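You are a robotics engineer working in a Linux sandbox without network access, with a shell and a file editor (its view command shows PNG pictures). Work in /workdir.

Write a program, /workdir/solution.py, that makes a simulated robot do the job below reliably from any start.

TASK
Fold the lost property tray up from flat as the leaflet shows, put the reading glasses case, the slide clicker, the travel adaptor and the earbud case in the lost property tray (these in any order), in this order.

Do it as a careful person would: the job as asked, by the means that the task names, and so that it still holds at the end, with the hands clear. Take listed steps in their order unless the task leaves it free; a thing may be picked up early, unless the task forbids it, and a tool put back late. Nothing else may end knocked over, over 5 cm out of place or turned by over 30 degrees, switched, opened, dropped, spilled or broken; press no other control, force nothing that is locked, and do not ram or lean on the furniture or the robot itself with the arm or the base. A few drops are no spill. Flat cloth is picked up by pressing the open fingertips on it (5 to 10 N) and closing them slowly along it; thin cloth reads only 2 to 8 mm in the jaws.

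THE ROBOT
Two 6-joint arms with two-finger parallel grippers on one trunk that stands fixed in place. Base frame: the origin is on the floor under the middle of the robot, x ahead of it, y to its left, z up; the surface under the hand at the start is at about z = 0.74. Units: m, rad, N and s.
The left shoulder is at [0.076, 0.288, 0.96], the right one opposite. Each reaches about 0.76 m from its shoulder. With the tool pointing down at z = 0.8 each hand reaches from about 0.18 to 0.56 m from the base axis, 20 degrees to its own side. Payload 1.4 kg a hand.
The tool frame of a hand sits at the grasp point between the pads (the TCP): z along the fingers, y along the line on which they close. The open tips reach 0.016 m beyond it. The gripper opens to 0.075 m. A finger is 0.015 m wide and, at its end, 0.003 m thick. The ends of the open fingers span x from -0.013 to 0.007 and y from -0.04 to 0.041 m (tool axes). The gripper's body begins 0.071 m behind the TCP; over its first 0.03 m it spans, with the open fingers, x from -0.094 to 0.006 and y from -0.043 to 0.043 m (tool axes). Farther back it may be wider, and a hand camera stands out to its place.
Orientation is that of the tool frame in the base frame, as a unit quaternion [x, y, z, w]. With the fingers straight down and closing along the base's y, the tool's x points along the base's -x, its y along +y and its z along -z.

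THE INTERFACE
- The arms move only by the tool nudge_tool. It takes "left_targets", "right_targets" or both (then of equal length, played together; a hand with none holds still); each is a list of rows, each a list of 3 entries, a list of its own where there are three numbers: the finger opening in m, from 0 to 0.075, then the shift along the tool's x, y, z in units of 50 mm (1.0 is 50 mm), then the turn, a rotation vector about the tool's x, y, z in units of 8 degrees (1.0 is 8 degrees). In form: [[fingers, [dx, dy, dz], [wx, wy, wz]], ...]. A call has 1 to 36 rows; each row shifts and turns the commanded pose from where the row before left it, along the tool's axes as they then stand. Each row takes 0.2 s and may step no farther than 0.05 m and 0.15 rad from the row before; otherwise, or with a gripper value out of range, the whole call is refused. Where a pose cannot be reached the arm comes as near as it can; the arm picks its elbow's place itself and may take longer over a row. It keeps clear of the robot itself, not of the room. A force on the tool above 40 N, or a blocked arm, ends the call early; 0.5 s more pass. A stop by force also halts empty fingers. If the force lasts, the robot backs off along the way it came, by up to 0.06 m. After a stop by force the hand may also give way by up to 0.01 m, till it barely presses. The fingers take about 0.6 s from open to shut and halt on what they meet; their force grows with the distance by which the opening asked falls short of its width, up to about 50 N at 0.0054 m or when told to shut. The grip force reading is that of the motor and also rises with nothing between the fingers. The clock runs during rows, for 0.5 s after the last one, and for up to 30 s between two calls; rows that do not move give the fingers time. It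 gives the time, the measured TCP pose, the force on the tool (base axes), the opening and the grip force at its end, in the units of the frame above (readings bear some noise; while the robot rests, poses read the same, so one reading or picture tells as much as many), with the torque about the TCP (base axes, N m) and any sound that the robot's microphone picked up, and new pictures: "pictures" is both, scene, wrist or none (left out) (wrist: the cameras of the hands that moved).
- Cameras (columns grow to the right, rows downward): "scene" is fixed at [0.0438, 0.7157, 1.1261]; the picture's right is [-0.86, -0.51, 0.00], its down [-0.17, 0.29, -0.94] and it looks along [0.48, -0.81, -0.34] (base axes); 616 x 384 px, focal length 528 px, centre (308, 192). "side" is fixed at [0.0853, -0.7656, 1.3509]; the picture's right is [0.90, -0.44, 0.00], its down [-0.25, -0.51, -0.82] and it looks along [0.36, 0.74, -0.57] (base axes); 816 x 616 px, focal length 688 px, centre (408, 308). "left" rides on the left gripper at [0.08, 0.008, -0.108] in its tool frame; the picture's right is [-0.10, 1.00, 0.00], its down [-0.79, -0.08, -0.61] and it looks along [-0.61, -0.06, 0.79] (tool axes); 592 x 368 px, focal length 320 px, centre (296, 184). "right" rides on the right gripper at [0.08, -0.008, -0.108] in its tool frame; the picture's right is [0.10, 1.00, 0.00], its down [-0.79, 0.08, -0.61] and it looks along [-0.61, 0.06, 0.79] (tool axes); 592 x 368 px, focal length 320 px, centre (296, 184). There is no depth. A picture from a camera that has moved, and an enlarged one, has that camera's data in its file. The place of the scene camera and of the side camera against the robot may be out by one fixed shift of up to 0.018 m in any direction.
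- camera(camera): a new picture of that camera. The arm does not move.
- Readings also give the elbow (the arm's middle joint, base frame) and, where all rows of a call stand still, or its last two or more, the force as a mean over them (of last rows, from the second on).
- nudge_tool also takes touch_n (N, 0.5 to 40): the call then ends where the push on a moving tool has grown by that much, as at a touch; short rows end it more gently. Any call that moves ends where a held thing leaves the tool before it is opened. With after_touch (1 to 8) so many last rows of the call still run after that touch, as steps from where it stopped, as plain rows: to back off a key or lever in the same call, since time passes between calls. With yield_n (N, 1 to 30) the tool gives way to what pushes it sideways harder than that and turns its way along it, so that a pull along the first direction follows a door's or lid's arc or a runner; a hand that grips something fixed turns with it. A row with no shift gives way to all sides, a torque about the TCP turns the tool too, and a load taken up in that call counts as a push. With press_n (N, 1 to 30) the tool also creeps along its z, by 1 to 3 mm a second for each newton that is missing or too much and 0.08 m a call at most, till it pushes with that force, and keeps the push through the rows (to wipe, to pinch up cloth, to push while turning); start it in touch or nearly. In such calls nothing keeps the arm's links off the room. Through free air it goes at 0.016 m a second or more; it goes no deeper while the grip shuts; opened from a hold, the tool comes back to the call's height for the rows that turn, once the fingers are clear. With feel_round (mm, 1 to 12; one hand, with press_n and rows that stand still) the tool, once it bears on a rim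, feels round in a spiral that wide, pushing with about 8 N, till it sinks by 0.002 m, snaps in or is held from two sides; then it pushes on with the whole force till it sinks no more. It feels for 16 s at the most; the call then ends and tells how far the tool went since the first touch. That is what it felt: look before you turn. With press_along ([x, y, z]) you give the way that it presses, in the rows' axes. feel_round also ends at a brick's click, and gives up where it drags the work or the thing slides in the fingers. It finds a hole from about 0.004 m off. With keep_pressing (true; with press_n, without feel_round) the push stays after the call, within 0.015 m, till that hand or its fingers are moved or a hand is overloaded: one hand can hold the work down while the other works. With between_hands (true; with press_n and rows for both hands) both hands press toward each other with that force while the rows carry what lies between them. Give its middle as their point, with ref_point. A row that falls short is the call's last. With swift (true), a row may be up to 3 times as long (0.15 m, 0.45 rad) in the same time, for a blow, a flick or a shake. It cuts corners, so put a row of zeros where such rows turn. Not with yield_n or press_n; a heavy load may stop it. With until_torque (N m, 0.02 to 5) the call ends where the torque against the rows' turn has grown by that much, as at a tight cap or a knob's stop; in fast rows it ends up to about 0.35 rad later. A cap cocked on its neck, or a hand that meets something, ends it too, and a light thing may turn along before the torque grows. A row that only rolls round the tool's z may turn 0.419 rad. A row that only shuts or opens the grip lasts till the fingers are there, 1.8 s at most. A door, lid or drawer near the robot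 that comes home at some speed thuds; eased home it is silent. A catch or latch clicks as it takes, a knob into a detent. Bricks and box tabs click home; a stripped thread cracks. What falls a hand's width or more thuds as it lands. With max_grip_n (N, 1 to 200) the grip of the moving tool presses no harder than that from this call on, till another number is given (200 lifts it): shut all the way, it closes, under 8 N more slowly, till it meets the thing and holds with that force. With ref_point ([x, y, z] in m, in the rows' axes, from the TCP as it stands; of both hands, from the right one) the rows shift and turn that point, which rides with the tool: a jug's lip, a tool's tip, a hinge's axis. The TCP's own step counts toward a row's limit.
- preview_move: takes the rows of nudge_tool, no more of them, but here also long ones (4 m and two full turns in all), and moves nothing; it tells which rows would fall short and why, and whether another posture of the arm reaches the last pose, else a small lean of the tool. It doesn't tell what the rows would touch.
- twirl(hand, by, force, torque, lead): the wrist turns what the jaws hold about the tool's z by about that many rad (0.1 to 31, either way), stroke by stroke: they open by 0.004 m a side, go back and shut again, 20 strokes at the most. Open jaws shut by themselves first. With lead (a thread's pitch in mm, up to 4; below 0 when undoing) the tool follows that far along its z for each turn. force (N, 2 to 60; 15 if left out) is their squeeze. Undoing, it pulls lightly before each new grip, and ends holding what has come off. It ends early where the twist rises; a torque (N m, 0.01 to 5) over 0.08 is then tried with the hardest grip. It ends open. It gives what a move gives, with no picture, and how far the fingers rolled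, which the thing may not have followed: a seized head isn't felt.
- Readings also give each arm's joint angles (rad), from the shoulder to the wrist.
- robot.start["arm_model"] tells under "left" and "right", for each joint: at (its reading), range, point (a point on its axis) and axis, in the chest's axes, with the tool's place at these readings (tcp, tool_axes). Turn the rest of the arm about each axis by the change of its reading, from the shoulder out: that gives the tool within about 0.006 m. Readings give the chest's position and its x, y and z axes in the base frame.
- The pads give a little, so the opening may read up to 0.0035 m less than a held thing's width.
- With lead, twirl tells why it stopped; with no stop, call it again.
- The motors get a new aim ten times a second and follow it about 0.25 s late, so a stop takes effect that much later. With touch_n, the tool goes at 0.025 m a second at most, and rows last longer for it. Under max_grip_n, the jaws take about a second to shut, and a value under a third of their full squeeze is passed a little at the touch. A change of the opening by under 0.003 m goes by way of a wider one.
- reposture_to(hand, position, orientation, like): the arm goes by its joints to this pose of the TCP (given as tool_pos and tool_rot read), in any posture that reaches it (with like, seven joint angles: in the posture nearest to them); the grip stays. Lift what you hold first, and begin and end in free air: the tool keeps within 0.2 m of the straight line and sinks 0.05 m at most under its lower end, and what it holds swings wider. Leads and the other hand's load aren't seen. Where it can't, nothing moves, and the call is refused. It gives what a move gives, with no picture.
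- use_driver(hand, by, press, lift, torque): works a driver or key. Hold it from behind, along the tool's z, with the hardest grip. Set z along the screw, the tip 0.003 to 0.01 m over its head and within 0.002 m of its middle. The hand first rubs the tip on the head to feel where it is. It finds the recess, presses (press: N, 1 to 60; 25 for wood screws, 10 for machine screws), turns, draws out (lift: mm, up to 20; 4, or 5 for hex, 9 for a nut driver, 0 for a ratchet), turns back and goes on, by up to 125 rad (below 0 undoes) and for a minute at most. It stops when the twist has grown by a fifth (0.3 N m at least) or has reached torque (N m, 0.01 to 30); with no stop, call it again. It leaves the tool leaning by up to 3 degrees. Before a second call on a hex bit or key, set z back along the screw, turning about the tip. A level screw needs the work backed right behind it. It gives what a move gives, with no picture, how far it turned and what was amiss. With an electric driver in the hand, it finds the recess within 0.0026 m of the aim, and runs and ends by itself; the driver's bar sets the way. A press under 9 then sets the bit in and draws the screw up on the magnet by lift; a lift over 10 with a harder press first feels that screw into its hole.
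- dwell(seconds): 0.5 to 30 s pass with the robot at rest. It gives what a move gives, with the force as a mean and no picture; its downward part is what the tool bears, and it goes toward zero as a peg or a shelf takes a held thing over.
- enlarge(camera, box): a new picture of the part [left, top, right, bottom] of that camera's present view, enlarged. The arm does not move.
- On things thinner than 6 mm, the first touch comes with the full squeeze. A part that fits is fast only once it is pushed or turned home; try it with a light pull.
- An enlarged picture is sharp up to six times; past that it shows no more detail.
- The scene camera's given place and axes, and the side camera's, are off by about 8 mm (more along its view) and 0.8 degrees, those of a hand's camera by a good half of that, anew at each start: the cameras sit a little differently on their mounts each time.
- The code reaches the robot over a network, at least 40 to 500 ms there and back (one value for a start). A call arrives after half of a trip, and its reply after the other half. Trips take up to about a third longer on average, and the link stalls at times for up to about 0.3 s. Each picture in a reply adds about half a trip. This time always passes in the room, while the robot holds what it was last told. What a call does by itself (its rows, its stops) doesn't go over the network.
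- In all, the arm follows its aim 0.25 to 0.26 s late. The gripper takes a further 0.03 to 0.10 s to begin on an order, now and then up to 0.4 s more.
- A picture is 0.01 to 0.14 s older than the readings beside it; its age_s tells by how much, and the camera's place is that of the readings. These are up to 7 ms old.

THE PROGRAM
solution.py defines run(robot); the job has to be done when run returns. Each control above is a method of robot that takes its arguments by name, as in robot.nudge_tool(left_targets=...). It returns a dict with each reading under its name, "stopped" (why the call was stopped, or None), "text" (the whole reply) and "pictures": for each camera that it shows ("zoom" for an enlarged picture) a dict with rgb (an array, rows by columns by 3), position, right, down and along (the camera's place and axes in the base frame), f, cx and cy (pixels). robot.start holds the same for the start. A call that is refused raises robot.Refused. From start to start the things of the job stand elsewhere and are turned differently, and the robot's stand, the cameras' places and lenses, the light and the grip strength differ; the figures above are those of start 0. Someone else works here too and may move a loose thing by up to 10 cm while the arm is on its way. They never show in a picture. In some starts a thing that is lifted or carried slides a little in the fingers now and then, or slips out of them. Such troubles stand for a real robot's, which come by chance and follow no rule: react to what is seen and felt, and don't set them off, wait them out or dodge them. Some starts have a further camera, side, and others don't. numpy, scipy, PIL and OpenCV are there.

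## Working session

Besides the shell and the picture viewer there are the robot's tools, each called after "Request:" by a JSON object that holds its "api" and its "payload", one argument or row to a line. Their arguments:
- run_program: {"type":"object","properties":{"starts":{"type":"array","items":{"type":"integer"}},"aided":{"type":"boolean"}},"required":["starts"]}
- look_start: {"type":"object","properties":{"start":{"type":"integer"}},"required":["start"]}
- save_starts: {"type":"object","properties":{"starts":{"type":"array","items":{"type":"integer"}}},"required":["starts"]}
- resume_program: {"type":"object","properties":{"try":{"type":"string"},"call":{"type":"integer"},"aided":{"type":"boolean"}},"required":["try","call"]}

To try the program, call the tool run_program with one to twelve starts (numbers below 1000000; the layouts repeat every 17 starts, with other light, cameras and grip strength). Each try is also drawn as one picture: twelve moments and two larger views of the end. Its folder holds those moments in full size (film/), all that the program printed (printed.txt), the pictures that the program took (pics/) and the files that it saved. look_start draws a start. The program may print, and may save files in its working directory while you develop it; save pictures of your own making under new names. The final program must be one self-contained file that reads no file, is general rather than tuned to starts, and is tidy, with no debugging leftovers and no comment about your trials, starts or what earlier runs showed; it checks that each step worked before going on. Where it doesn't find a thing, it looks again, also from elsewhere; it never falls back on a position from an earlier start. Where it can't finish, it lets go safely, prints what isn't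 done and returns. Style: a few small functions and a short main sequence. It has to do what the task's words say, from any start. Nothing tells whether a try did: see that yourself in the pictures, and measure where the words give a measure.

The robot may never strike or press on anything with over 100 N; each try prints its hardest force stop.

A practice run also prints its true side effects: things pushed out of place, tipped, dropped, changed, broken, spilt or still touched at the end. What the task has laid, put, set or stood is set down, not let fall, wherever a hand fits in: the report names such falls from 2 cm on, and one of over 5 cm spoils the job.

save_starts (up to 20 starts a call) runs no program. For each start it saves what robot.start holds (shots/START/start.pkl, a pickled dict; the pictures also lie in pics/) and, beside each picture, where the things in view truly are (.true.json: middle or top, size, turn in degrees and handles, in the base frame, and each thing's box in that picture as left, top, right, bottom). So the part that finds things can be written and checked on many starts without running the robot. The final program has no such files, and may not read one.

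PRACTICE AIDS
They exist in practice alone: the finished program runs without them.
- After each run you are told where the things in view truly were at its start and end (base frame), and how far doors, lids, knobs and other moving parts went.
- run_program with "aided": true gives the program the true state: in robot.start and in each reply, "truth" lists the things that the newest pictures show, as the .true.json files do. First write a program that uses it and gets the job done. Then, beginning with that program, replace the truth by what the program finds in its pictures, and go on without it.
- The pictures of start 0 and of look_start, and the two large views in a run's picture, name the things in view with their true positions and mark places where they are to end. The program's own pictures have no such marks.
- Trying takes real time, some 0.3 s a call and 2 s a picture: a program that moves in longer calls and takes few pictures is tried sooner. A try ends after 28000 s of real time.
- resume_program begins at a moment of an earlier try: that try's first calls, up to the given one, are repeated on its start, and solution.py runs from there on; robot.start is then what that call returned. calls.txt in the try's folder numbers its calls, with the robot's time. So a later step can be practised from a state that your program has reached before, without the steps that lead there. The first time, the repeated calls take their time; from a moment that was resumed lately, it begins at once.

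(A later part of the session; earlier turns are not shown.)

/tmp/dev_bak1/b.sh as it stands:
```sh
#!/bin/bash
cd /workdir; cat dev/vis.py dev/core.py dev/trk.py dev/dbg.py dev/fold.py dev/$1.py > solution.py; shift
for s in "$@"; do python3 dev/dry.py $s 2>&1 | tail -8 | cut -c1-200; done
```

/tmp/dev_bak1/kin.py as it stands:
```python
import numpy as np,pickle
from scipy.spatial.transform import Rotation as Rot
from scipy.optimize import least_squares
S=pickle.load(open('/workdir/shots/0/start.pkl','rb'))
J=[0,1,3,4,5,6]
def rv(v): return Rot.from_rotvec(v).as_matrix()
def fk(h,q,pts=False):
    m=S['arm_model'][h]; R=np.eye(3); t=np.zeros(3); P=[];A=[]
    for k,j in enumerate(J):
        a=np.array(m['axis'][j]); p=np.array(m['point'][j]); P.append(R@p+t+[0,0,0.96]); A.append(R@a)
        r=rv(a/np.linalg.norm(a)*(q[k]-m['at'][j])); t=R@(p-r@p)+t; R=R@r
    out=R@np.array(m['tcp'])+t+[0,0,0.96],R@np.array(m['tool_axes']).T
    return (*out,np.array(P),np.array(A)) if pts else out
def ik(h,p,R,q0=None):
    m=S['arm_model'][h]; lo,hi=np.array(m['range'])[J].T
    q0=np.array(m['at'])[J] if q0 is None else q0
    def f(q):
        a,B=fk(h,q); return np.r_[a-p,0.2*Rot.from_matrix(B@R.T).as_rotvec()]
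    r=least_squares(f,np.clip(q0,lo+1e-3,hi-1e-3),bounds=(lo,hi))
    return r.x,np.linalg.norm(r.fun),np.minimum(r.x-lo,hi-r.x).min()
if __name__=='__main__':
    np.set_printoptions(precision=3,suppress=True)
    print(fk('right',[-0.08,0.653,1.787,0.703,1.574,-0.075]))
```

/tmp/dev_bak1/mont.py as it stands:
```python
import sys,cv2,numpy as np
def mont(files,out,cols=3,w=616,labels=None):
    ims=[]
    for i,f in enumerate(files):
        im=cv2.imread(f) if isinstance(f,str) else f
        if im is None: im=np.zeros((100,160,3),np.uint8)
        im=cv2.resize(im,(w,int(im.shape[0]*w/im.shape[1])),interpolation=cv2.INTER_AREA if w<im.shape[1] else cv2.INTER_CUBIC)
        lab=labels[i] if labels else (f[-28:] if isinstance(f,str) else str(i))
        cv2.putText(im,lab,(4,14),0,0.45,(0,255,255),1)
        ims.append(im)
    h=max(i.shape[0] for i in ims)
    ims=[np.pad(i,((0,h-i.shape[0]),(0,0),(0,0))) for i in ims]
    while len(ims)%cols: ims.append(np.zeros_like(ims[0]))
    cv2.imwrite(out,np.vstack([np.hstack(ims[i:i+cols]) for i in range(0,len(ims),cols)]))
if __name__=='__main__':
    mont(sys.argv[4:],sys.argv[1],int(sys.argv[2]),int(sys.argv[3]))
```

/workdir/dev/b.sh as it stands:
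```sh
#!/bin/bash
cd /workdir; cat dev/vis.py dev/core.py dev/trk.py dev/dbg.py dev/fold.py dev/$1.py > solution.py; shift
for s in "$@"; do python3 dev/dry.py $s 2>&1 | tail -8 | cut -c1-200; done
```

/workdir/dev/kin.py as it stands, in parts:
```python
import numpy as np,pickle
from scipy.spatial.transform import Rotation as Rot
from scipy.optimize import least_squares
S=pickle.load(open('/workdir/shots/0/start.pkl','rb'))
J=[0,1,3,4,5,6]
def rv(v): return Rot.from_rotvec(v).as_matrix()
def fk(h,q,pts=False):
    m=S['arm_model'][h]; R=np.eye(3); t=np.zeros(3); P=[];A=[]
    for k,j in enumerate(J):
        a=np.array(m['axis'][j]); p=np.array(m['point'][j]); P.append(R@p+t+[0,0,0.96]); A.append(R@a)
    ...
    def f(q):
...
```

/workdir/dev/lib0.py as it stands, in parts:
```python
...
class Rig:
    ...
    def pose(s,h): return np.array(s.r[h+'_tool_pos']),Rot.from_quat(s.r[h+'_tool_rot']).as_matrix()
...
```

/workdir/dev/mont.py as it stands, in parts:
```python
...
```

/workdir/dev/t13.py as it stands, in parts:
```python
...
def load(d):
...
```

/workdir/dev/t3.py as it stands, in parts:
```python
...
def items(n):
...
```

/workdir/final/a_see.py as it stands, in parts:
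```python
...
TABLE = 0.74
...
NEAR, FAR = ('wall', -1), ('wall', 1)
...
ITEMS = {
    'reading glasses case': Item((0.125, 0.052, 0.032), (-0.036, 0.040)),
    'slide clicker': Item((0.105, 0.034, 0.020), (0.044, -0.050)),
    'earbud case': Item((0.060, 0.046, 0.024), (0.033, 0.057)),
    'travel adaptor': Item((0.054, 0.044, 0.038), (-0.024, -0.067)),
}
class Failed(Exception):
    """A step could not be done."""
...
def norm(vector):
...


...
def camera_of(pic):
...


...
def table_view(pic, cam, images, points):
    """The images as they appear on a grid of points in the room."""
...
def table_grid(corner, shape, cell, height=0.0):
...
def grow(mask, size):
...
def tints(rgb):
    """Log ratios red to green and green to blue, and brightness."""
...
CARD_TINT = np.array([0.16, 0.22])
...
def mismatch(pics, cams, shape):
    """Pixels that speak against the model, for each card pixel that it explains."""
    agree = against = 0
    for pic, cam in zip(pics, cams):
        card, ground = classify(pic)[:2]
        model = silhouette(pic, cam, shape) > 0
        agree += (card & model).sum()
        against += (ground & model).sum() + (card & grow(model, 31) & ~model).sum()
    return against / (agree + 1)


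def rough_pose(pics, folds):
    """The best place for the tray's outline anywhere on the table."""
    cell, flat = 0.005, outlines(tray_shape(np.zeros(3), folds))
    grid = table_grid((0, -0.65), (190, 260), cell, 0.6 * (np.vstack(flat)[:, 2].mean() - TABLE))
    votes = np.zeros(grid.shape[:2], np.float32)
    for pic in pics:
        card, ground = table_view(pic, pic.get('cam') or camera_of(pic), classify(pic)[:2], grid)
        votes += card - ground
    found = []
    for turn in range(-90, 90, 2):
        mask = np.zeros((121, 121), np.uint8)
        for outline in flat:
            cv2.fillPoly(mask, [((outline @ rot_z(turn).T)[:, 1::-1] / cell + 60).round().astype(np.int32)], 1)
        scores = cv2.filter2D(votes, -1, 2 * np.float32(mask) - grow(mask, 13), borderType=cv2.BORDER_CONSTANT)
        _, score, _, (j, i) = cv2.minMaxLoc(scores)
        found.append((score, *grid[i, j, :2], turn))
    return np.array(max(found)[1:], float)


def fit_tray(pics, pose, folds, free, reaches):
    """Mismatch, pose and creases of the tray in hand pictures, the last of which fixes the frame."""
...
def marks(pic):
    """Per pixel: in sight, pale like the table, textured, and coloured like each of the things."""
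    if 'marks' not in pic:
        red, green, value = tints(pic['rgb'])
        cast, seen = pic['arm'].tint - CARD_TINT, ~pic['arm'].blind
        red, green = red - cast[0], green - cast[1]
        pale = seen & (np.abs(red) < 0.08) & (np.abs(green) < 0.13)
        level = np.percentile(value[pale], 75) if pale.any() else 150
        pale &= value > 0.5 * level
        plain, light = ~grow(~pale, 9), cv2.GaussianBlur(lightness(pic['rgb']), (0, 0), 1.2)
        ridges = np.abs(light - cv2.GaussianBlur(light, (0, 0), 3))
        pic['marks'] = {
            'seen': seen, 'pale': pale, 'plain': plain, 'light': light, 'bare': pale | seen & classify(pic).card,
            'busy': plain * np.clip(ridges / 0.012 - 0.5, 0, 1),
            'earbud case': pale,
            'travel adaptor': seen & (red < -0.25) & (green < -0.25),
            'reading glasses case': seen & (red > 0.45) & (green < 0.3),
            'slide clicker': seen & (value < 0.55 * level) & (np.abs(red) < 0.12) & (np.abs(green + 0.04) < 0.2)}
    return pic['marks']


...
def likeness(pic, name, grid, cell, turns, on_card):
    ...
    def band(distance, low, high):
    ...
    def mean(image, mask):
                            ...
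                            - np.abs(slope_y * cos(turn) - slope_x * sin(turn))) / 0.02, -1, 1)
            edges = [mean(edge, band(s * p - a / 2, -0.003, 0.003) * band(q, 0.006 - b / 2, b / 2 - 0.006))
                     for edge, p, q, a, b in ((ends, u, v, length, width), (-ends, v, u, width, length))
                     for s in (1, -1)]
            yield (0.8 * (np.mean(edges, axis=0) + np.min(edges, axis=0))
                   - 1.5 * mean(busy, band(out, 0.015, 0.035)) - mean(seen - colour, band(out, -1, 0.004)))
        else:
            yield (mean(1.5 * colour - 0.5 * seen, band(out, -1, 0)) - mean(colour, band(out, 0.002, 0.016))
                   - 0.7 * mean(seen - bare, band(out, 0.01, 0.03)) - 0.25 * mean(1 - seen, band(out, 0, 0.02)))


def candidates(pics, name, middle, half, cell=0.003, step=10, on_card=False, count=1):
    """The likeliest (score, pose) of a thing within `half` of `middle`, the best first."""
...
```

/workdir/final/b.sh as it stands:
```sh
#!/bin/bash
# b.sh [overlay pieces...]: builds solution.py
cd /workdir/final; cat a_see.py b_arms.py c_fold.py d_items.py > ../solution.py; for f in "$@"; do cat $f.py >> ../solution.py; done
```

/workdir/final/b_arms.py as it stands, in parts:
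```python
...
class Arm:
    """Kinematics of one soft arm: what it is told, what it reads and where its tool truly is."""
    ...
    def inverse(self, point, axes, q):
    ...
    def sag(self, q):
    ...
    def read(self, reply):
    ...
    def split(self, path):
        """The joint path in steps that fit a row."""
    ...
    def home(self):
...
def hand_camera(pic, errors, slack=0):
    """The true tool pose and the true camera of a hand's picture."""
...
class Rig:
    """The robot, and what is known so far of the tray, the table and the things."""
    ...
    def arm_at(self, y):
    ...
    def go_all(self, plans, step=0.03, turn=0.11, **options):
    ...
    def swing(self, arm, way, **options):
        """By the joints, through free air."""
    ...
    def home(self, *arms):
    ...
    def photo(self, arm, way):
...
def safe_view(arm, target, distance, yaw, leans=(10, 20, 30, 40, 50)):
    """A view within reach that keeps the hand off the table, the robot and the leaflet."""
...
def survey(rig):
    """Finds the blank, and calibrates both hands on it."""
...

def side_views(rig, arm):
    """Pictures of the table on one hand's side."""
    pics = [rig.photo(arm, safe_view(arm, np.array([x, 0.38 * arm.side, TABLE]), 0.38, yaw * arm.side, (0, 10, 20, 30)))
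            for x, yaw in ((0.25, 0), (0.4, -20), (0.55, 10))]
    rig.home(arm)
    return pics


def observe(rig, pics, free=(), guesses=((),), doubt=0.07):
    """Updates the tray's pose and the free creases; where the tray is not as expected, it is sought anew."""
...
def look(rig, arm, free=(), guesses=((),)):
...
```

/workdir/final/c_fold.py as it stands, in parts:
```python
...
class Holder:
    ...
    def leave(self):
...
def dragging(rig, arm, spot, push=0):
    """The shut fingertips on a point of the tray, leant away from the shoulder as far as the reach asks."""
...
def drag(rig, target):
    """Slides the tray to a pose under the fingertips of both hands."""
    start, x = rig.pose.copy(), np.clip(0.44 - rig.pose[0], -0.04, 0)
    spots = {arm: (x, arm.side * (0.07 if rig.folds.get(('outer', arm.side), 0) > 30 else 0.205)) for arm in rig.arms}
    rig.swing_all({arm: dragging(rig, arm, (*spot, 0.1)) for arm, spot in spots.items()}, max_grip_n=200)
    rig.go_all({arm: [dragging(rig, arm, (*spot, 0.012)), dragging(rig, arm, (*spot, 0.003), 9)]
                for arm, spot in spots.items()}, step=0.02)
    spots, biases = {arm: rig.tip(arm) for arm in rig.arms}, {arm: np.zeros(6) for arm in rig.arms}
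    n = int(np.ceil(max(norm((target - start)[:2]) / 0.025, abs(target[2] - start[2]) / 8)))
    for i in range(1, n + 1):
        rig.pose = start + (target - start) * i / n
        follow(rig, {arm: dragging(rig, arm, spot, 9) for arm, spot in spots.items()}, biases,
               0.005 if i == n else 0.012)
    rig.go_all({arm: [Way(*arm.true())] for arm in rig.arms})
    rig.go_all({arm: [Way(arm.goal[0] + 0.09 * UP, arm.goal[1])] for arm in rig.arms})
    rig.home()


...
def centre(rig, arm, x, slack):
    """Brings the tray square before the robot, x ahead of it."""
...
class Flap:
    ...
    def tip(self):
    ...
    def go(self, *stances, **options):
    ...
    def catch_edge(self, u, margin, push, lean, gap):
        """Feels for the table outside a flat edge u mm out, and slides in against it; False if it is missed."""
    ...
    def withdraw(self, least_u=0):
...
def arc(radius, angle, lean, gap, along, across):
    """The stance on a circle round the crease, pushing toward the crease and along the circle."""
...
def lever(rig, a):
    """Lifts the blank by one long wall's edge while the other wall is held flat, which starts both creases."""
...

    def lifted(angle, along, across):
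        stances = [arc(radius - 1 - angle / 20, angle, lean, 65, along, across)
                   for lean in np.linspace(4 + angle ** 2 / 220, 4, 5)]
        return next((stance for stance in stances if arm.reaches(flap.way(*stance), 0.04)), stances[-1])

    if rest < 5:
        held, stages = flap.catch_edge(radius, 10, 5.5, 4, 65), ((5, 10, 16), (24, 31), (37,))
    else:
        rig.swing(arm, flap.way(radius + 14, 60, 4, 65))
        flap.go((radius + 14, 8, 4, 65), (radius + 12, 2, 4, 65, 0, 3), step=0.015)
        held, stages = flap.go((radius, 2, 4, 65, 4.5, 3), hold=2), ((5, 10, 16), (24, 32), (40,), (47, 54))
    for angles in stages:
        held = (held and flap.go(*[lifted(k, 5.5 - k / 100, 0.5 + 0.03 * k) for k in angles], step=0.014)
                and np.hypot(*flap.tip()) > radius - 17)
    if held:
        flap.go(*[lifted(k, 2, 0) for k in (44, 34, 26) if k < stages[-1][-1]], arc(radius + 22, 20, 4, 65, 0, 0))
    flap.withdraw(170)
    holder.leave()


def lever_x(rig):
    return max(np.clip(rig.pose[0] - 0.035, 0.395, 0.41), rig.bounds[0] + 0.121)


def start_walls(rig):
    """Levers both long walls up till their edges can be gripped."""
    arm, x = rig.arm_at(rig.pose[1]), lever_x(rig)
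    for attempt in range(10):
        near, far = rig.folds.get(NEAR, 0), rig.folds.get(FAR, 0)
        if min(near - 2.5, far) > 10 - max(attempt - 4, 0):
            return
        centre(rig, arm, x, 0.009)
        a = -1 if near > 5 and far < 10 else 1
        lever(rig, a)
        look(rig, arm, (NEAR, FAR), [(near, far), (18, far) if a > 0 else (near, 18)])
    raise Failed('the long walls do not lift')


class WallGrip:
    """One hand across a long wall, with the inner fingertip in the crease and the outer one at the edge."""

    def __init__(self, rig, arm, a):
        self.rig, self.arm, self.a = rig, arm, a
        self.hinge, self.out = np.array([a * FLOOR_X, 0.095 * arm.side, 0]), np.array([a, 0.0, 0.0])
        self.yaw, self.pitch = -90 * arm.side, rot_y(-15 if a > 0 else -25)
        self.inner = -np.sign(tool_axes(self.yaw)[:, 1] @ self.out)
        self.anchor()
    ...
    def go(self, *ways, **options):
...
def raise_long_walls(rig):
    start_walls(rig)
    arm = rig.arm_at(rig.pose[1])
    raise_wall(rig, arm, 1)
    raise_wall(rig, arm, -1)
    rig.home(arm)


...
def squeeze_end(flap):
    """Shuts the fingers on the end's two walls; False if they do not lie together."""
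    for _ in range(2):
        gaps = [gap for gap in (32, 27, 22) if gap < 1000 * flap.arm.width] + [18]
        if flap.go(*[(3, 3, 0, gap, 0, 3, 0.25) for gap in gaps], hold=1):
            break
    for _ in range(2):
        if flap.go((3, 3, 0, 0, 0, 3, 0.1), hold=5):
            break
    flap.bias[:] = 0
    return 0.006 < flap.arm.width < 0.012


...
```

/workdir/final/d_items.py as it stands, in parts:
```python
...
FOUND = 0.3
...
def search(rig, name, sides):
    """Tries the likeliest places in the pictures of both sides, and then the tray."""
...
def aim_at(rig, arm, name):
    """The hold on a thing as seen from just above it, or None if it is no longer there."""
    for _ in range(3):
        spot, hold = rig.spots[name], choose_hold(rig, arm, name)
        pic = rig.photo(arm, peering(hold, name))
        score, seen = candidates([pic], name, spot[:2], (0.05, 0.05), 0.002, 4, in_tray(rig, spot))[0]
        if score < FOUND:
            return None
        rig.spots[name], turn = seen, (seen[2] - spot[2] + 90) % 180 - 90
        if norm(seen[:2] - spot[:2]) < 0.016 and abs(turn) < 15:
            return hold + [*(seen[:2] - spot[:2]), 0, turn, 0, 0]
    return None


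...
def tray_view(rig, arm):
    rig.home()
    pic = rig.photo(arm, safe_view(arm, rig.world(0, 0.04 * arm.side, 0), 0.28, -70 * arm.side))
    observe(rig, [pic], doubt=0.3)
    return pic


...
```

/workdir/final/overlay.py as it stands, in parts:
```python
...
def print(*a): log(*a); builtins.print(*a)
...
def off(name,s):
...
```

```bash
cd /workdir/runs; for d in 104_*; do echo "== $d"; grep -vE "^CAL|^CKPT|^drag" $d/log.txt | cut -c1-120; done
```

```text
== 104_start1
{'al': 6.5, 'sh': 6, 'hold': 8, 'top': (47, 54), 'al1': 5.5}
table [ 0.21  -0.712  0.512]
   16 r-4 th14 F=3 N=13 |-9,-0,1 tilt 13
   31 r-4 th29 F=4 N=27 |-16,-0,1 tilt 28
   37 r-43 th43 N=4 |-7,-0,1 tilt 4
lever 1 [ 0.395 -0.047  2.356]
 look N,F [6, -1] N=7 |-6,0,1
   16 r3 th14 F=11 N=17 |-4,1,1 tilt 11
   32 r-0 th28 F=24 N=21 |2,1,1 tilt 25
   40 r-2 th36 F=33 N=22 |8,1,1 tilt 33
   54 r-18 th56 F=54 N=18 |28,1,1 tilt 54
lever -1 [ 0.395 -0.049  2.278]
 look N,F [10, 17] F=20 N=11 |-4,-1,1
   16 r-3 th15 F=16 N=12 |0,-0,1 tilt 16
   32 r-9 th31 F=31 N=15 |8,-0,1 tilt 32
   40 r-17 th42 F=41 N=16 |17,0,1 tilt 42
   54 r-21 th57 F=55 N=16 |31,-0,1 tilt 56
lever -1 [ 0.396 -0.047  2.478]
 look N,F [10, 20] F=22 N=11 |-5,0,0
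== 104_start12
{'al': 9.5, 'sh': 10, 'hold': 2, 'top': (47,), 'al1': 9}
table [ 0.298 -0.652  0.568]
   16 r-1 th14 F=3 N=13 |-0,-2,-0 tilt 14
   31 r-1 th28 F=4 N=27 |-8,-3,-1 tilt 28
   37 r-1 th34 F=4 N=33 |-12,-3,-1 tilt 34
lever 1 [ 0.423 -0.039  0.088]
 look N,F [8, -1] N=10 |3,-2,-0
   16 r0 th14 F=10 N=22 |6,-1,-1 tilt 11
   32 r-8 th28 F=22 N=30 |15,2,-2 tilt 22
   40 r-10 th37 F=31 N=31 |21,1,-2 tilt 31
   47 r-21 th49 F=44 N=27 |32,1,-2 tilt 45
lever -1 [ 0.422 -0.041 -0.582]
 look N,F [13, 13] F=14 N=14 |3,-0,-0
   16 r1 th15 F=14 N=18 |6,-1,-1 tilt 14
   32 r-7 th30 F=26 N=26 |15,0,-2 tilt 27
   40 r-16 th42 F=38 N=28 |24,0,-2 tilt 38
   47 r-35 th52 F=50 N=22 |36,-0,-2 tilt 51
lever -1 [ 0.422 -0.036 -0.856]
 look N,F [13, 15] F=17 N=14 |3,-2,-1
== 104_start15
{'al': 8, 'sh': 14, 'hold': 8, 'top': (47, 52), 'al1': 7.5}
table [ 0.294 -0.652  0.56 ]
   16 r2 th14 F=3 N=13 |8,-0,-0 tilt 13
   31 r3 th27 F=4 N=26 |1,-1,-0 tilt 27
   37 r2 th34 F=4 N=33 |-3,-0,-0 tilt 33
lever 1 [ 0.419 -0.046  4.3  ]
 look N,F [9, -1] N=10 |11,0,0
   16 r-2 th13 F=11 N=22 |14,-0,-1 tilt 11
   32 r-8 th29 F=24 N=30 |21,1,-1 tilt 24
   40 r-19 th41 F=38 N=27 |30,1,-1 tilt 38
   52 r-23 th54 F=50 N=27 |42,1,-1 tilt 50
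  STOP 78  ['row 2 (row 2: the arm would meet the other arm;  withdraw:996<lever:1772
lever -1 [ 0.418 -0.048  3.914]
 look N,F [12, 19] F=18 N=14 |11,-1,-1
  STOP 86 the force on the tool passed its limit at 40   drag:912<centre:936
   16 r-4 th16 F=17 N=18 |14,1,0 tilt 17
   32 r-28 th37 F=40 N=22 |29,0,0 tilt 40
   40 r-40 th47 F=48 N=21 |37,0,0 tilt 49
   52 r-40 th47 F=48 N=21 |37,0,0 tilt 49
lever -1 [ 0.408 -0.04   0.998]
 look N,F [12, 13] F=16 N=14 |12,0,-0
== 104_start3
{'al': 7.5, 'sh': 8, 'hold': 8, 'top': (47, 54), 'al1': 7.5}
table [ 0.182 -0.664  0.564]
   16 r-2 th14 F=3 N=13 |-6,3,1 tilt 13
   31 r-1 th29 F=4 N=27 |-13,2,-0 tilt 28
   37 r-54 th46 N=4 |-4,2,1 tilt 5
lever 1 [ 0.392 -0.024  3.128]
 look N,F [5, -1] N=7 |-3,3,1
   16 r1 th14 F=11 N=18 |-1,3,-0 tilt 11
   32 r-3 th28 F=24 N=23 |6,5,-0 tilt 24
   40 r-5 th36 F=32 N=23 |11,5,-0 tilt 33
   54 r-21 th56 F=54 N=19 |32,5,-1 tilt 54
lever -1 [ 0.392 -0.025  3.005]
 look N,F [9, 19] F=21 N=11 |-1,3,1
   16 r-3 th15 F=16 N=12 |2,4,0 tilt 16
   32 r-13 th32 F=33 N=17 |12,3,0 tilt 33
   40 r-17 th42 F=42 N=18 |20,4,0 tilt 42
   54 r-22 th58 F=55 N=18 |34,3,-1 tilt 56
lever -1 [ 0.395 -0.023  2.938]
 look N,F [10, 22] F=22 N=11 |-3,3,0
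== 104_start4
{'al': 8.5, 'sh': 10, 'hold': 8, 'top': (47, 54), 'al1': 5.5}
table [ 0.198 -0.664  0.564]
   16 r0 th13 F=3 N=12 |7,0,-0 tilt 13
   31 r1 th28 F=4 N=27 |0,0,-0 tilt 27
   37 r-37 th42 N=4 |9,0,-0 tilt 4
lever 1 [ 0.395 -0.001  0.401]
 look N,F [5, -1] N=8 |9,1,-0
  STOP 57 the force on the tool passed its limit at 40   lever:1763
   16 r2 th14 F=10 N=19 |11,2,-0 tilt 11
   32 r-3 th29 F=23 N=25 |20,4,-1 tilt 24
   40 r-4 th36 F=31 N=26 |25,4,-1 tilt 31
   54 r-7 th51 F=45 N=26 |36,3,-1 tilt 46
lever -1 [ 0.395 -0.002  0.26 ]
 look N,F [9, 14] F=17 N=11 |9,3,0
   16 r1 th15 F=14 N=14 |13,3,-1 tilt 14
   32 r-3 th29 F=27 N=20 |20,4,-1 tilt 27
   40 r-14 th41 F=39 N=20 |30,3,-1 tilt 39
   54 r-32 th58 F=57 N=18 |47,3,-1 tilt 57
lever -1 [ 0.398 -0.001 -1.022]
 look N,F [9, 20] F=22 N=11 |9,1,-0
== 104_start6
{'al': 7.5, 'sh': 10, 'hold': 8, 'top': (46,), 'al1': 6.5}
table [ 0.25  -0.508  0.72 ]
   16 r-3 th14 F=3 N=12 |4,1,-1 tilt 13
   31 r-1 th28 F=4 N=26 |-2,1,-1 tilt 27
   37 r-1 th34 F=4 N=32 |-7,1,-1 tilt 33
lever 1 [ 0.393  0.054 -2.35 ]
 look N,F [12, 0] N=10 |7,-1,-1
   16 r-3 th14 F=10 N=21 |10,-1,0 tilt 10
   32 r-6 th28 F=22 N=28 |15,-2,0 tilt 23
   40 r-7 th37 F=30 N=29 |20,-1,0 tilt 31
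   46 r-8 th44 F=38 N=29 |26,-1,0 tilt 38
lever -1 [ 0.393  0.057 -2.433]
 look N,F [15, 11] F=13 N=14 |7,-1,0
   16 r-6 th15 F=16 N=18 |10,-2,0 tilt 16
   32 r-11 th30 F=28 N=24 |17,-1,0 tilt 29
   40 r-17 th41 F=38 N=25 |25,-1,0 tilt 39
   46 r-19 th48 F=45 N=25 |31,-1,0 tilt 45
lever -1 [ 0.396  0.057 -2.073]
 look N,F [13, 14] F=17 N=14 |7,0,-0
```

```bash
cd /workdir/final; cat dry.py | head -60; cat > /tmp/cov.py <<'EOF'
import pickle,json,itertools,glob
for f in('a_see','b_arms'): exec(open(f'/workdir/final/{f}.py').read())
d,arms,st,_=pickle.load(open('/workdir/runs/103_start44/survey.pkl','rb'))
arm=Arm('left',st); arm.__dict__.update(arms[0])
j=json.load(open('/workdir/runs/103_start44/pics/018_left.json')); print(j.keys())
right=np.array([-0.10,1.0,0]);down=np.array([-0.79,-0.08,-0.61]);al=np.array([-0.61,-0.06,0.79])
pic=dict(f=320,cx=296,cy=184)
cell=0.01; grid=table_grid((0.1,0.0),(75,75),cell,0.012); x,y=grid[...,0],grid[...,1]
want=(x>0.24)&(x<0.70)&(y>0.12)&(y<0.56)&(np.hypot(x-0.076,y-0.288)<0.66)
def cover(v):
    X,Y,dist,yaw=v
    way=safe_view(arm,np.array([X,Y,TABLE]),dist,yaw,(0,10,20,30))
    cam=(way.point+way.axes@[0.08,0.008,-0.108],way.axes@np.array([right,down,al]).T)
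    seen=table_view(pic,cam,[~arm.blind],grid)[0]>0.99
    k=cv2.getStructuringElement(cv2.MORPH_ELLIPSE,(11,11))
    steep=(cam[0][2]-TABLE)/np.linalg.norm(grid-cam[0],axis=2)>0.72
    return (cv2.erode(seen.astype(np.uint8),k)>0)&steep&want
old=[cover((X,.38,.38,yw)) for X,yw in((.25,0),(.4,-20),(.55,10))]
print('old',np.any(old,0).sum()/want.sum())
V=[(X,Y,.38,yw) for X in(.25,.3,.35,.4,.45,.5,.55,.6) for Y in(.2,.25,.3,.35,.4,.45,.5) for yw in(-40,-20,0,20,40)]
C=np.array([cover(v)[want] for v in V])
rng=np.random.default_rng(0)
for n in(3,4,5):
    best=None
    for t in range(30):
        s=list(rng.choice(len(V),n))
        for it in range(3):
            for i in range(n):
                o=C[[k for m,k in enumerate(s) if m!=i]].sum(0); tot=o+C
                sc=(tot>0).mean(1)+0.15*(tot>1).mean(1); s[i]=sc.argmax()
        if best is None or sc.max()>best[0]: best=(sc.max(),list(s))
    tot=C[best[1]].sum(0); print(n,(tot>0).mean(),(tot>1).mean(),[V[k] for k in best[1]])
EOF
python3 /tmp/cov.py
```

```text
"""kinematic dry run of the final program: python3 final/dry.py [steps] STARTS"""
import sys,json,glob,pickle,os,inspect,numpy as np
from scipy.spatial.transform import Rotation as Rot
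src=''.join(open(f'/workdir/final/{f}.py').read() for f in('a_see','b_arms','c_fold','d_items'))
EDGE={5:.305,12:.32,15:.31,13:.28}
def dry(n,which):
    G={}; exec(compile(src,'solution','exec'),G); st=pickle.load(open(f'/workdir/shots/{n}/start.pkl','rb')); T={}
    for f in glob.glob(f'/workdir/shots/{n}/pics/*.true.json'):
        for t in json.load(open(f))['things']: T[t['name']]=t
    out=[]; pic=dict(st['pictures']['left']); w=lambda:'<'.join(f.function for f in inspect.stack()[2:] if f.filename=='solution' and f.function not in('go','go_all','swing','swing_all','line','play','follow','run'))[:30]
    class Fake:
        class Refused(Exception): pass
        start=st; n=0; dmin=(9,''); low=(9,'')
        def nudge_tool(s,**kw):
            s.n+=1; r=dict(st,stopped=None,pictures={k:dict(pic) for k in('left','right')}); A=[]
            for a in rig.arms:
                p,R,P,_=a.forward(a.aim); r[a.name+'_tool_pos']=p; r[a.name+'_tool_rot']=Rot.from_matrix(R).as_quat(); r[a.name+'_joint angles']=np.insert(a.aim,2,0); r[a.name+'_finger_gap']=max(a.gap,0.002)
                A.append(np.vstack([p+np.array([[0,0,0],[-0.02,0,-0.07],[-0.07,0,-0.07],[-0.044,0,-0.11],[-0.044,0,-0.16],[0.08,0,-0.108]])@R.T,P[3],P[4]]))
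            rad=np.array([0.01,0.045,0.045,0.035,0.04,0.02,0.05,0.05]); d=(np.linalg.norm(A[0][:,None]-A[1][None],axis=2)-rad[:,None]-rad).min()
            if d<s.dmin[0]: s.dmin=(round(float(d),3),w())
            return r
        def camera(s,camera): return dict(pictures={camera:dict(pic)})
        def dwell(s,**k): pass
    F=Fake(); rig=G['Rig'](F); t=T['lost property tray']; Arm=G['Arm']
    G['rough_pose']=lambda *a:np.r_[t['centre'][:2],t['yaw']%180-90]; G['calibrate']=lambda *a:True
    G['fit_tray']=lambda pics,pose,folds,free,r:(0.01,pose,{**folds,**{j:rig.folds.get(j,0)+(11 if rig.folds.get(j,0)<20 else 15) for j in free}})
    G['table_bounds']=lambda p:(EDGE.get(n,0.2),-0.55,0.55)
    def cand(pics,name,*a,**k): v=T[name]; return [(1,rig.spots.get(name,np.r_[v['centre'][:2],(v['yaw']+90*(v['size'][1]>v['size'][0])+90)%180-90]))]
    G["candidates"]=cand; G["holds_item"]=lambda a,n:a.gap==0; Arm.true=lambda s:s.goal
    def wrap(name,after):
        f=G[name]; G[name]=lambda *a,**k:after(f(*a,**k),*a)
    wrap('squeeze_end',lambda r,*a:True); wrap('seat_tabs',lambda r,*a:True); wrap('seize_wall',lambda r,*a:True)
    wrap('set_down',lambda r,g,a,nm,h,p,*e:(out.append(f"{nm[:3]}({h[3]:.0f},{h[4]:.0f},{h[5]:.0f})"+('' if e else f'>{p[0]:.2f},{p[1]:.2f}')+('' if r else '!')),r)[1])
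    wrap('safe_view',lambda r,a,*k:(out.append('NOVIEW '+w()) if abs(r.point[2]-0.96)<1e-9 else 0,r)[1])
    near=Arm.nearest
    def nr(s,way,seed):
        q=near(s,way,seed)
        if s.solve(way,seed) is None:
            k=q+s.sag(q)-(1/G['STIFFNESS']+G['FLEX'])*(s.jacobian(q).T@way.load); m=s.offset(way.point,way.axes,k,1)[0]
            if np.linalg.norm(m[:3])>0.004 or np.linalg.norm(m[3:])>0.1: out.append(f'NEAR {w()} {np.linalg.norm(m[:3])*1e3:.0f}mm {np.degrees(np.linalg.norm(m[3:])):.0f}d')
        return q
    Arm.nearest=nr
    try:
        for i in which:
            if i==5 and 2 not in which: rig.pose=G['work_pose'](rig,G['end_x'](rig))
            G['STEPS'][i][1](rig)
    except G['Failed'] as e: out.append(f'FAILED {e}')
    print(n,F.n,F.dmin,*list(dict.fromkeys(out))[:14])
import builtins
for n in sys.argv[2:]:
    dry(int(n),[int(c) for c in sys.argv[1]])
dict_keys(['position', 'right', 'down', 'along', 'f', 'cx', 'cy', 'age_s'])
old 0.5961538461538461
3 0.7413967611336032 0.11032388663967611 [(0.55, 0.35, 0.38, 40), (0.3, 0.4, 0.38, 20), (0.4, 0.35, 0.38, -40)]
4 0.8446356275303644 0.2925101214574899 [(0.55, 0.35, 0.38, 40), (0.4, 0.35, 0.38, -40), (0.4, 0.3, 0.38, 40), (0.25, 0.4, 0.38, 20)]
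5 0.9144736842105263 0.3395748987854251 [(0.55, 0.35, 0.38, -20), (0.55, 0.35, 0.38, 40), (0.25, 0.2, 0.38, 0), (0.35, 0.5, 0.38, 0), (0.4, 0.35, 0.38, 40)]
```

```bash
cd /workdir/runs/103_start39; ls pics/*right.png | tr '\n' ' '; python3 /workdir/dev/mont.py /tmp/m.png 2 592 $(ls pics/*_right.png | awk -F'[/_]' '$2>91' | head -2)
```

```text
pics/000_right.png pics/010_right.png pics/012_right.png pics/013_right.png pics/014_right.png pics/016_right.png pics/024_right.png pics/025_right.png pics/026_right.png pics/033_right.png pics/039_right.png pics/042_right.png pics/060_right.png pics/093_right.png pics/096_right.png pics/098_right.png pics/101_right.png pics/103_right.png pics/106_right.png pics/108_right.png pics/111_right.png pics/113_right.png pics/116_right.png pics/118_right.png pics/138_right.png pics/157_right.png pics/169_right.png pics/187_right.png pics/207_right.png pics/223_right.png pics/239_right.png pics/256_right.png pics/270_right.png pics/286_right.png pics/302_right.png pics/317_right.png pics/332_right.png pics/347_right.png 
```

View /tmp/m.png

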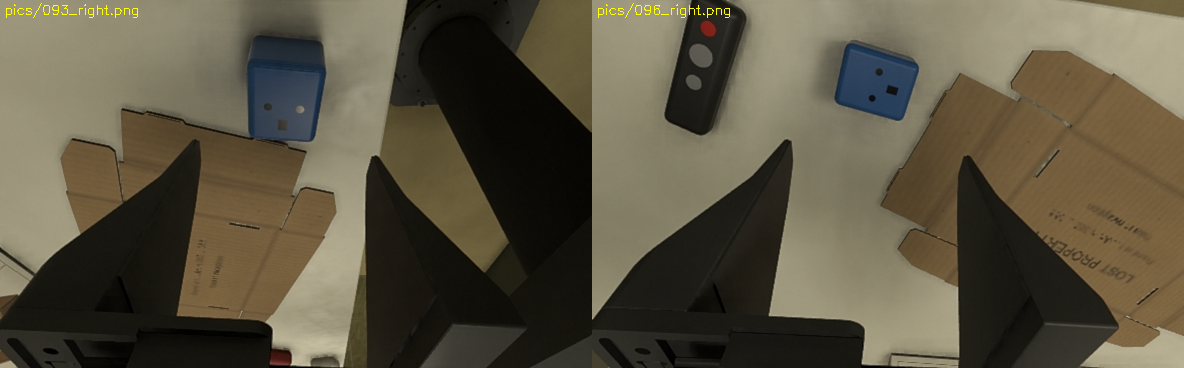

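```bash
cd /workdir; cat > /tmp/c.py <<'EOF'
import pickle,glob
from PIL import Image
for f in('a_see','b_arms'): exec(open(f'/workdir/final/{f}.py').read())
d,arms,st,_=pickle.load(open('/workdir/runs/103_start39/survey.pkl','rb'))
cast=arms[1]['tint']-CARD_TINT; print(cast)
for f,pts in(('093',[(285,45),(290,80),(300,95),(305,125),(260,90),(200,50),(240,60)]),('096',[(860,70)])):
    r,g,v=tints(np.array(Image.open(f'runs/103_start39/pics/{f}_right.png'))[...,:3])
    for x,y in pts: x%=592; print(f,x,y,round(r[y,x]-cast[0],2),round(g[y,x]-cast[1],2),v[y,x].round())
EOF
python3 /tmp/c.py
```

```text
[0.05389103 0.20382956]
093 285 45 -0.27 -0.37 50.0
093 290 80 -0.26 -0.43 84.0
093 300 95 -0.2 -0.39 89.0
093 305 125 -0.17 -0.35 95.0
093 260 90 -0.29 -0.44 81.0
093 200 50 -0.02 -0.03 128.0
093 240 60 -0.03 -0.05 91.0
096 268 70 -0.41 -0.52 97.0
```

```bash
cd /workdir/final; python3 - <<'EOF'
import re
def sub(f,a,b,n=1):
    s=open(f).read(); assert s.count(a)>=1,(f,a); open(f,'w').write(s.replace(a,b) if n==0 else s.replace(a,b,n))
sub('a_see.py',"""    \"\"\"Pixels that speak against the model, for each card pixel that it explains.\"\"\"
""","""    \"\"\"Pixels along the model's outline that speak against it, for each card pixel that it explains.\"\"\"
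""")
sub('a_see.py',"""        against += (ground & model).sum() + (card & grow(model, 31) & ~model).sum()
    return against / (agree + 1)""","""        against += (ground & grow(~model, 31) & model).sum() + (card & grow(model, 31) & ~model).sum()
    return (against + max(8000 - agree, 0)) / (agree + 1)""")
sub('a_see.py',"""    \"\"\"The best place for the tray's outline anywhere on the table.\"\"\"""","""    \"\"\"The best place for the tray's outline on the table, short of the leaflet with its drawings of the tray.\"\"\"""")
sub('a_see.py',"cv2.minMaxLoc(scores)","cv2.minMaxLoc(scores[:int(0.63 / cell)])")
sub('a_see.py',"""seen & (red < -0.25) & (green < -0.25),""","""seen & (red < -0.1) & (red + green < -0.38),""")
sub('a_see.py',"""seen & (red > 0.45) & (green < 0.3),""","""seen & (red > 0.3) & (red - green > 0.25) & (green < 0.3),""")
sub('a_see.py',"(-0.036, 0.040)","(-0.036, 0.036)"); sub('a_see.py',"(0.044, -0.050)","(0.044, -0.047)")
sub('a_see.py',"(0.033, 0.057)","(0.033, 0.058)"); sub('a_see.py',"(-0.024, -0.067)","(-0.024, -0.068)")
sub('b_arms.py','''def side_views(rig, arm):
    """Pictures of the table on one hand's side."""
    pics = [rig.photo(arm, safe_view(arm, np.array([x, 0.38 * arm.side, TABLE]), 0.38, yaw * arm.side, (0, 10, 20, 30)))
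            for x, yaw in ((0.25, 0), (0.4, -20), (0.55, 10))]
    rig.home(arm)
    return pics
''','''def side_views(rig, arm, turn=0):
    """Pictures of the table on one hand's side, so spread that what the fingers hide in one shows in another."""
    views = ((0.25, 0.2, 0), (0.4, 0.35, -40), (0.55, 0.35, -20), (0.55, 0.35, 40), (0.4, 0.35, 40), (0.3, 0.48, 0))
    pics = [rig.photo(arm, safe_view(arm, np.array([x, y * arm.side, TABLE]), 0.38, (yaw + turn) * arm.side,
                                     (0, 10, 20, 30))) for x, y, yaw in views]
    rig.home(arm)
    return pics
''')
sub('c_fold.py',"""    rig.go_all({arm: [dragging(rig, arm, (*spot, 0.012)), dragging(rig, arm, (*spot, 0.003), 9)]
                for arm, spot in spots.items()}, step=0.02)
""","""    rig.go_all({arm: [dragging(rig, arm, (*spot, 0.022))] for arm, spot in spots.items()})
    rig.go_all({arm: [dragging(rig, arm, (*spot, 0.003), 9)] for arm, spot in spots.items()}, step=0.004)
""")
s=open('c_fold.py').read()
i,j=s.index("    def lifted(angle, along, across):"),s.index("def lever_x")
s=s[:i]+'''    def lifted(angle, along, across):
        return arc(radius - 1 - angle / 10, angle, 4, 65, along, across)

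    if rest < 5:
        held, top = flap.catch_edge(radius, 10, 5.5, 4, 65), 42
    else:
        rig.swing(arm, flap.way(radius + 14, 60, 4, 65))
        flap.go((radius + 14, 18, 4, 65))
        flap.go((radius + 12, 2, 4, 65, 0, 3), step=0.005)
        held, top = flap.go((radius, 2, 4, 65, 4.5, 3), hold=2), 50
    for angles, hold in (((5, 10, 16), 0), ((24, 31), 0), ((37, top), 4)):
        stances = [lifted(k, min(4.5 + k / 4, 9 if a > 0 else 8), 0.5 + 0.03 * k) for k in angles]
        held = held and flap.go(*stances, step=0.014, hold=hold) and np.hypot(*flap.tip()) > radius - 32
    angle = np.degrees(np.arctan2(*flap.tip()[::-1]))
    if angle > 26:
        flap.go(*[lifted(k, 2, 0) for k in (44, 34, 26) if k < angle], arc(radius + 22, 20, 4, 65, 0, 0))
    flap.withdraw(170)
    holder.leave()


'''+s[j:]
i,j=s.index("def start_walls"),s.index("class WallGrip")
s=s[:i]+'''def start_wall(rig, arm, a, enough):
    """Levers a long wall up till its edge can be gripped."""
    for attempt in range(6):
        centre(rig, arm, lever_x(rig), 0.009)
        lever(rig, -a)
        near, far = rig.folds.get(NEAR, 0), rig.folds.get(FAR, 0)
        look(rig, arm, (NEAR, FAR), [(near, far), (near, 16) if a > 0 else (14, far)])
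        if rig.folds['wall', a] > enough - attempt:
            return
    raise Failed('a long wall does not lift')


'''+s[j:]
s=s.replace("""    start_walls(rig)
    arm = rig.arm_at(rig.pose[1])
""","""    arm = rig.arm_at(rig.pose[1])
    start_wall(rig, arm, -1, 8.5)
    start_wall(rig, arm, 1, 10)
""")
s=s.replace("""    return max(np.clip(rig.pose[0] - 0.035, 0.395, 0.41), rig.bounds[0] + 0.121)""","""    return max(0.4, rig.bounds[0] + 0.121)""")
open('c_fold.py','w').write(s)
sub('d_items.py',"""    for _ in range(2):
        rig.home()
        if search(rig, name, [side_views(rig, arm) for arm in rig.arms]):""","""    for turn in (-20, 10, -40):
        rig.home()
        if search(rig, name, [side_views(rig, arm, turn) for arm in rig.arms]):""")
sub('d_items.py',"""        if score < FOUND:
            return None
        rig.spots[name], turn = seen, (seen[2] - spot[2] + 90) % 180 - 90
        if norm(seen[:2] - spot[:2]) < 0.016 and abs(turn) < 15:
            return hold""","""        turn = (seen[2] - spot[2] + 90) % 180 - 90
        unmoved = norm(seen[:2] - spot[:2]) < 0.016 and abs(turn) < 15
        if score < (FOUND / 2 if unmoved else FOUND):
            return None
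        rig.spots[name] = seen
        if unmoved:
            return hold""")
sub('d_items.py',"observe(rig, [pic], doubt=0.3)","observe(rig, [pic], doubt=0.2)")
EOF
grep -n "lever_x" *.py; for n in 5 12; do python3 dry.py 012345 $n & done; wait
cat > /tmp/off.py <<'EOF'
import pickle,glob,json
from PIL import Image
for f in('a_see','b_arms','c_fold','d_items'): exec(open(f'/workdir/final/{f}.py').read())
np.set_printoptions(precision=3,suppress=True,linewidth=200)
def setup(run,ck):
    d,arms,st,_=pickle.load(open(f'/workdir/runs/{run}/{ck}.pkl','rb'))
    class R: start=dict(st,pictures={})
    g=Rig(R); g.__dict__.update(d)
    for a,k in zip(g.arms,arms): a.__dict__.update(k)
    g.run,g.st=run,st
    return g
def load(g,f):
    name=f.split('_')[-1][:-4]; arm=g.arms[name=='right']; D=f'/workdir/runs/{g.run}/pics/'
    pic=json.load(open(D+f[:-3]+'json')); pic['rgb']=np.array(Image.open(D+f))[...,:3]
    p0,v0=camera_of(json.load(open(D+f'000_{name}.json'))); t0=np.array(g.st[name+'_tool_pos']); R0=Rotation.from_quat(g.st[name+'_tool_rot']).as_matrix()
    p,v=camera_of(pic); R=Rotation.from_matrix(v@v0.T@R0).as_matrix(); t=p-R@R0.T@(p0-t0); q=arm.inverse(t,R,arm.rest)
    pic.update(arm=arm,q=q+arm.sag(q),gap=.075,tool=(t,R)); (pic['pivot'],_),pic['cam']=hand_camera(pic,arm.errors)
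    return pic
EOF
cat > /tmp/t1.py <<'EOF'
exec(open('/tmp/off.py').read())
import os
g=setup('103_start40','fold_ends'); print(g.pose)
fs=sorted((f for f in os.listdir('/workdir/runs/103_start40/pics') if f.endswith(('left.png','right.png'))),key=lambda f:int(f.split('_')[0]))
for f in [f for f in fs if int(f.split('_')[0])>540][:34]:
    pic=load(g,f)
    if norm(pic['tool'][0][:2]-g.pose[:2])>0.17 or pic['tool'][0][2]<0.89: continue
    m,p,_=fit_tray([pic],g.pose,g.folds,(),(30,18,9,4)); print(f,round(m,3),p,[(n[:3],round(float(c[0]),2),c[1]) for n in ITEMS for c in candidates([pic],n,p[:2],(0.07,0.11),on_card=True) if c[0]>0.15])
EOF
timeout 200 python3 /tmp/t1.py
```

```text
c_fold.py:172:def lever_x(rig):
c_fold.py:179:        centre(rig, arm, lever_x(rig), 0.009)
d_items.py:149:    for goal in (work_pose(rig, 0.39), work_pose(rig, lever_x(rig))):
x_lever.py:38:    arm, x = rig.arm_at(rig.pose[1]), lever_x(rig)
12 499 (0.037, 'lever<start_wall<raise_long_wa') tra(-59,10,0)>0.49,-0.39 rea(38,20,0) sli(-103,10,0) ear(-34,10,0) tra(-10,10,0)
5 527 (0.034, 'lever<start_wall<raise_long_wa') NOVIEW survey sli(-58,20,0)>0.39,-0.42 ear(-16,10,0)>0.36,0.41 tra(81,10,0)>0.51,-0.37 rea(-23,10,0) sli(-23,10,0) ear(22,10,0) tra(-11,20,0)
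[ 0.402  0.034 -0.704]
556_right.png 0.031 [ 0.399  0.035 -0.564] [('rea', 0.46, array([  0.362,   0.087, -90.   ]))]
598_right.png 0.044 [ 0.402  0.035 -0.204] [('rea', 0.41, array([  0.365,   0.087, -90.   ])), ('sli', 0.52, array([  0.44 ,   0.003, -90.   ])), ('ear', 0.29, array([  0.437,   0.126, -90.   ]))]
617_left.png 0.048 [ 0.398  0.032 -0.161] [('rea', 0.78, array([  0.358,   0.078, -90.   ])), ('sli', 0.6, array([  0.436,  -0.009, -90.   ])), ('ear', 0.6, array([  0.433,   0.105, -90.   ])), ('tra', 0.32, array([  0.376,  -0.039, -90.   ]))]
```

```bash
cd /workdir/final; python3 - <<'EOF'
s=open('a_see.py').read()
a="""                   - 0.7 * mean(seen - bare, band(out, 0.01, 0.03)) - 0.25 * mean(1 - seen, band(out, 0, 0.02)))"""
assert a in s
s=s.replace(a,"""                   - (0.2 if on_card else 0.7) * mean(seen - bare, band(out, 0.01, 0.03))
                   - 0.25 * mean(1 - seen, band(out, 0, 0.02)))""")
open('a_see.py','w').write(s)
EOF
timeout 200 python3 /tmp/t1.py; ./b.sh overlay verbose; cd ..; python3 -c "import solution"; rm -f log.txt
```

```text
[ 0.402  0.034 -0.704]
556_right.png 0.031 [ 0.399  0.035 -0.564] [('rea', 0.53, array([  0.362,   0.087, -90.   ]))]
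598_right.png 0.044 [ 0.402  0.035 -0.204] [('rea', 0.51, array([  0.365,   0.087, -90.   ])), ('sli', 0.64, array([  0.44 ,   0.003, -90.   ])), ('ear', 0.54, array([  0.437,   0.123, -90.   ]))]
617_left.png 0.048 [ 0.398  0.032 -0.161] [('rea', 0.87, array([  0.358,   0.078, -90.   ])), ('sli', 0.73, array([  0.436,  -0.009, -90.   ])), ('ear', 0.75, array([  0.43 ,   0.105, -90.   ])), ('tra', 0.46, array([  0.376,  -0.039, -90.   ]))]
```

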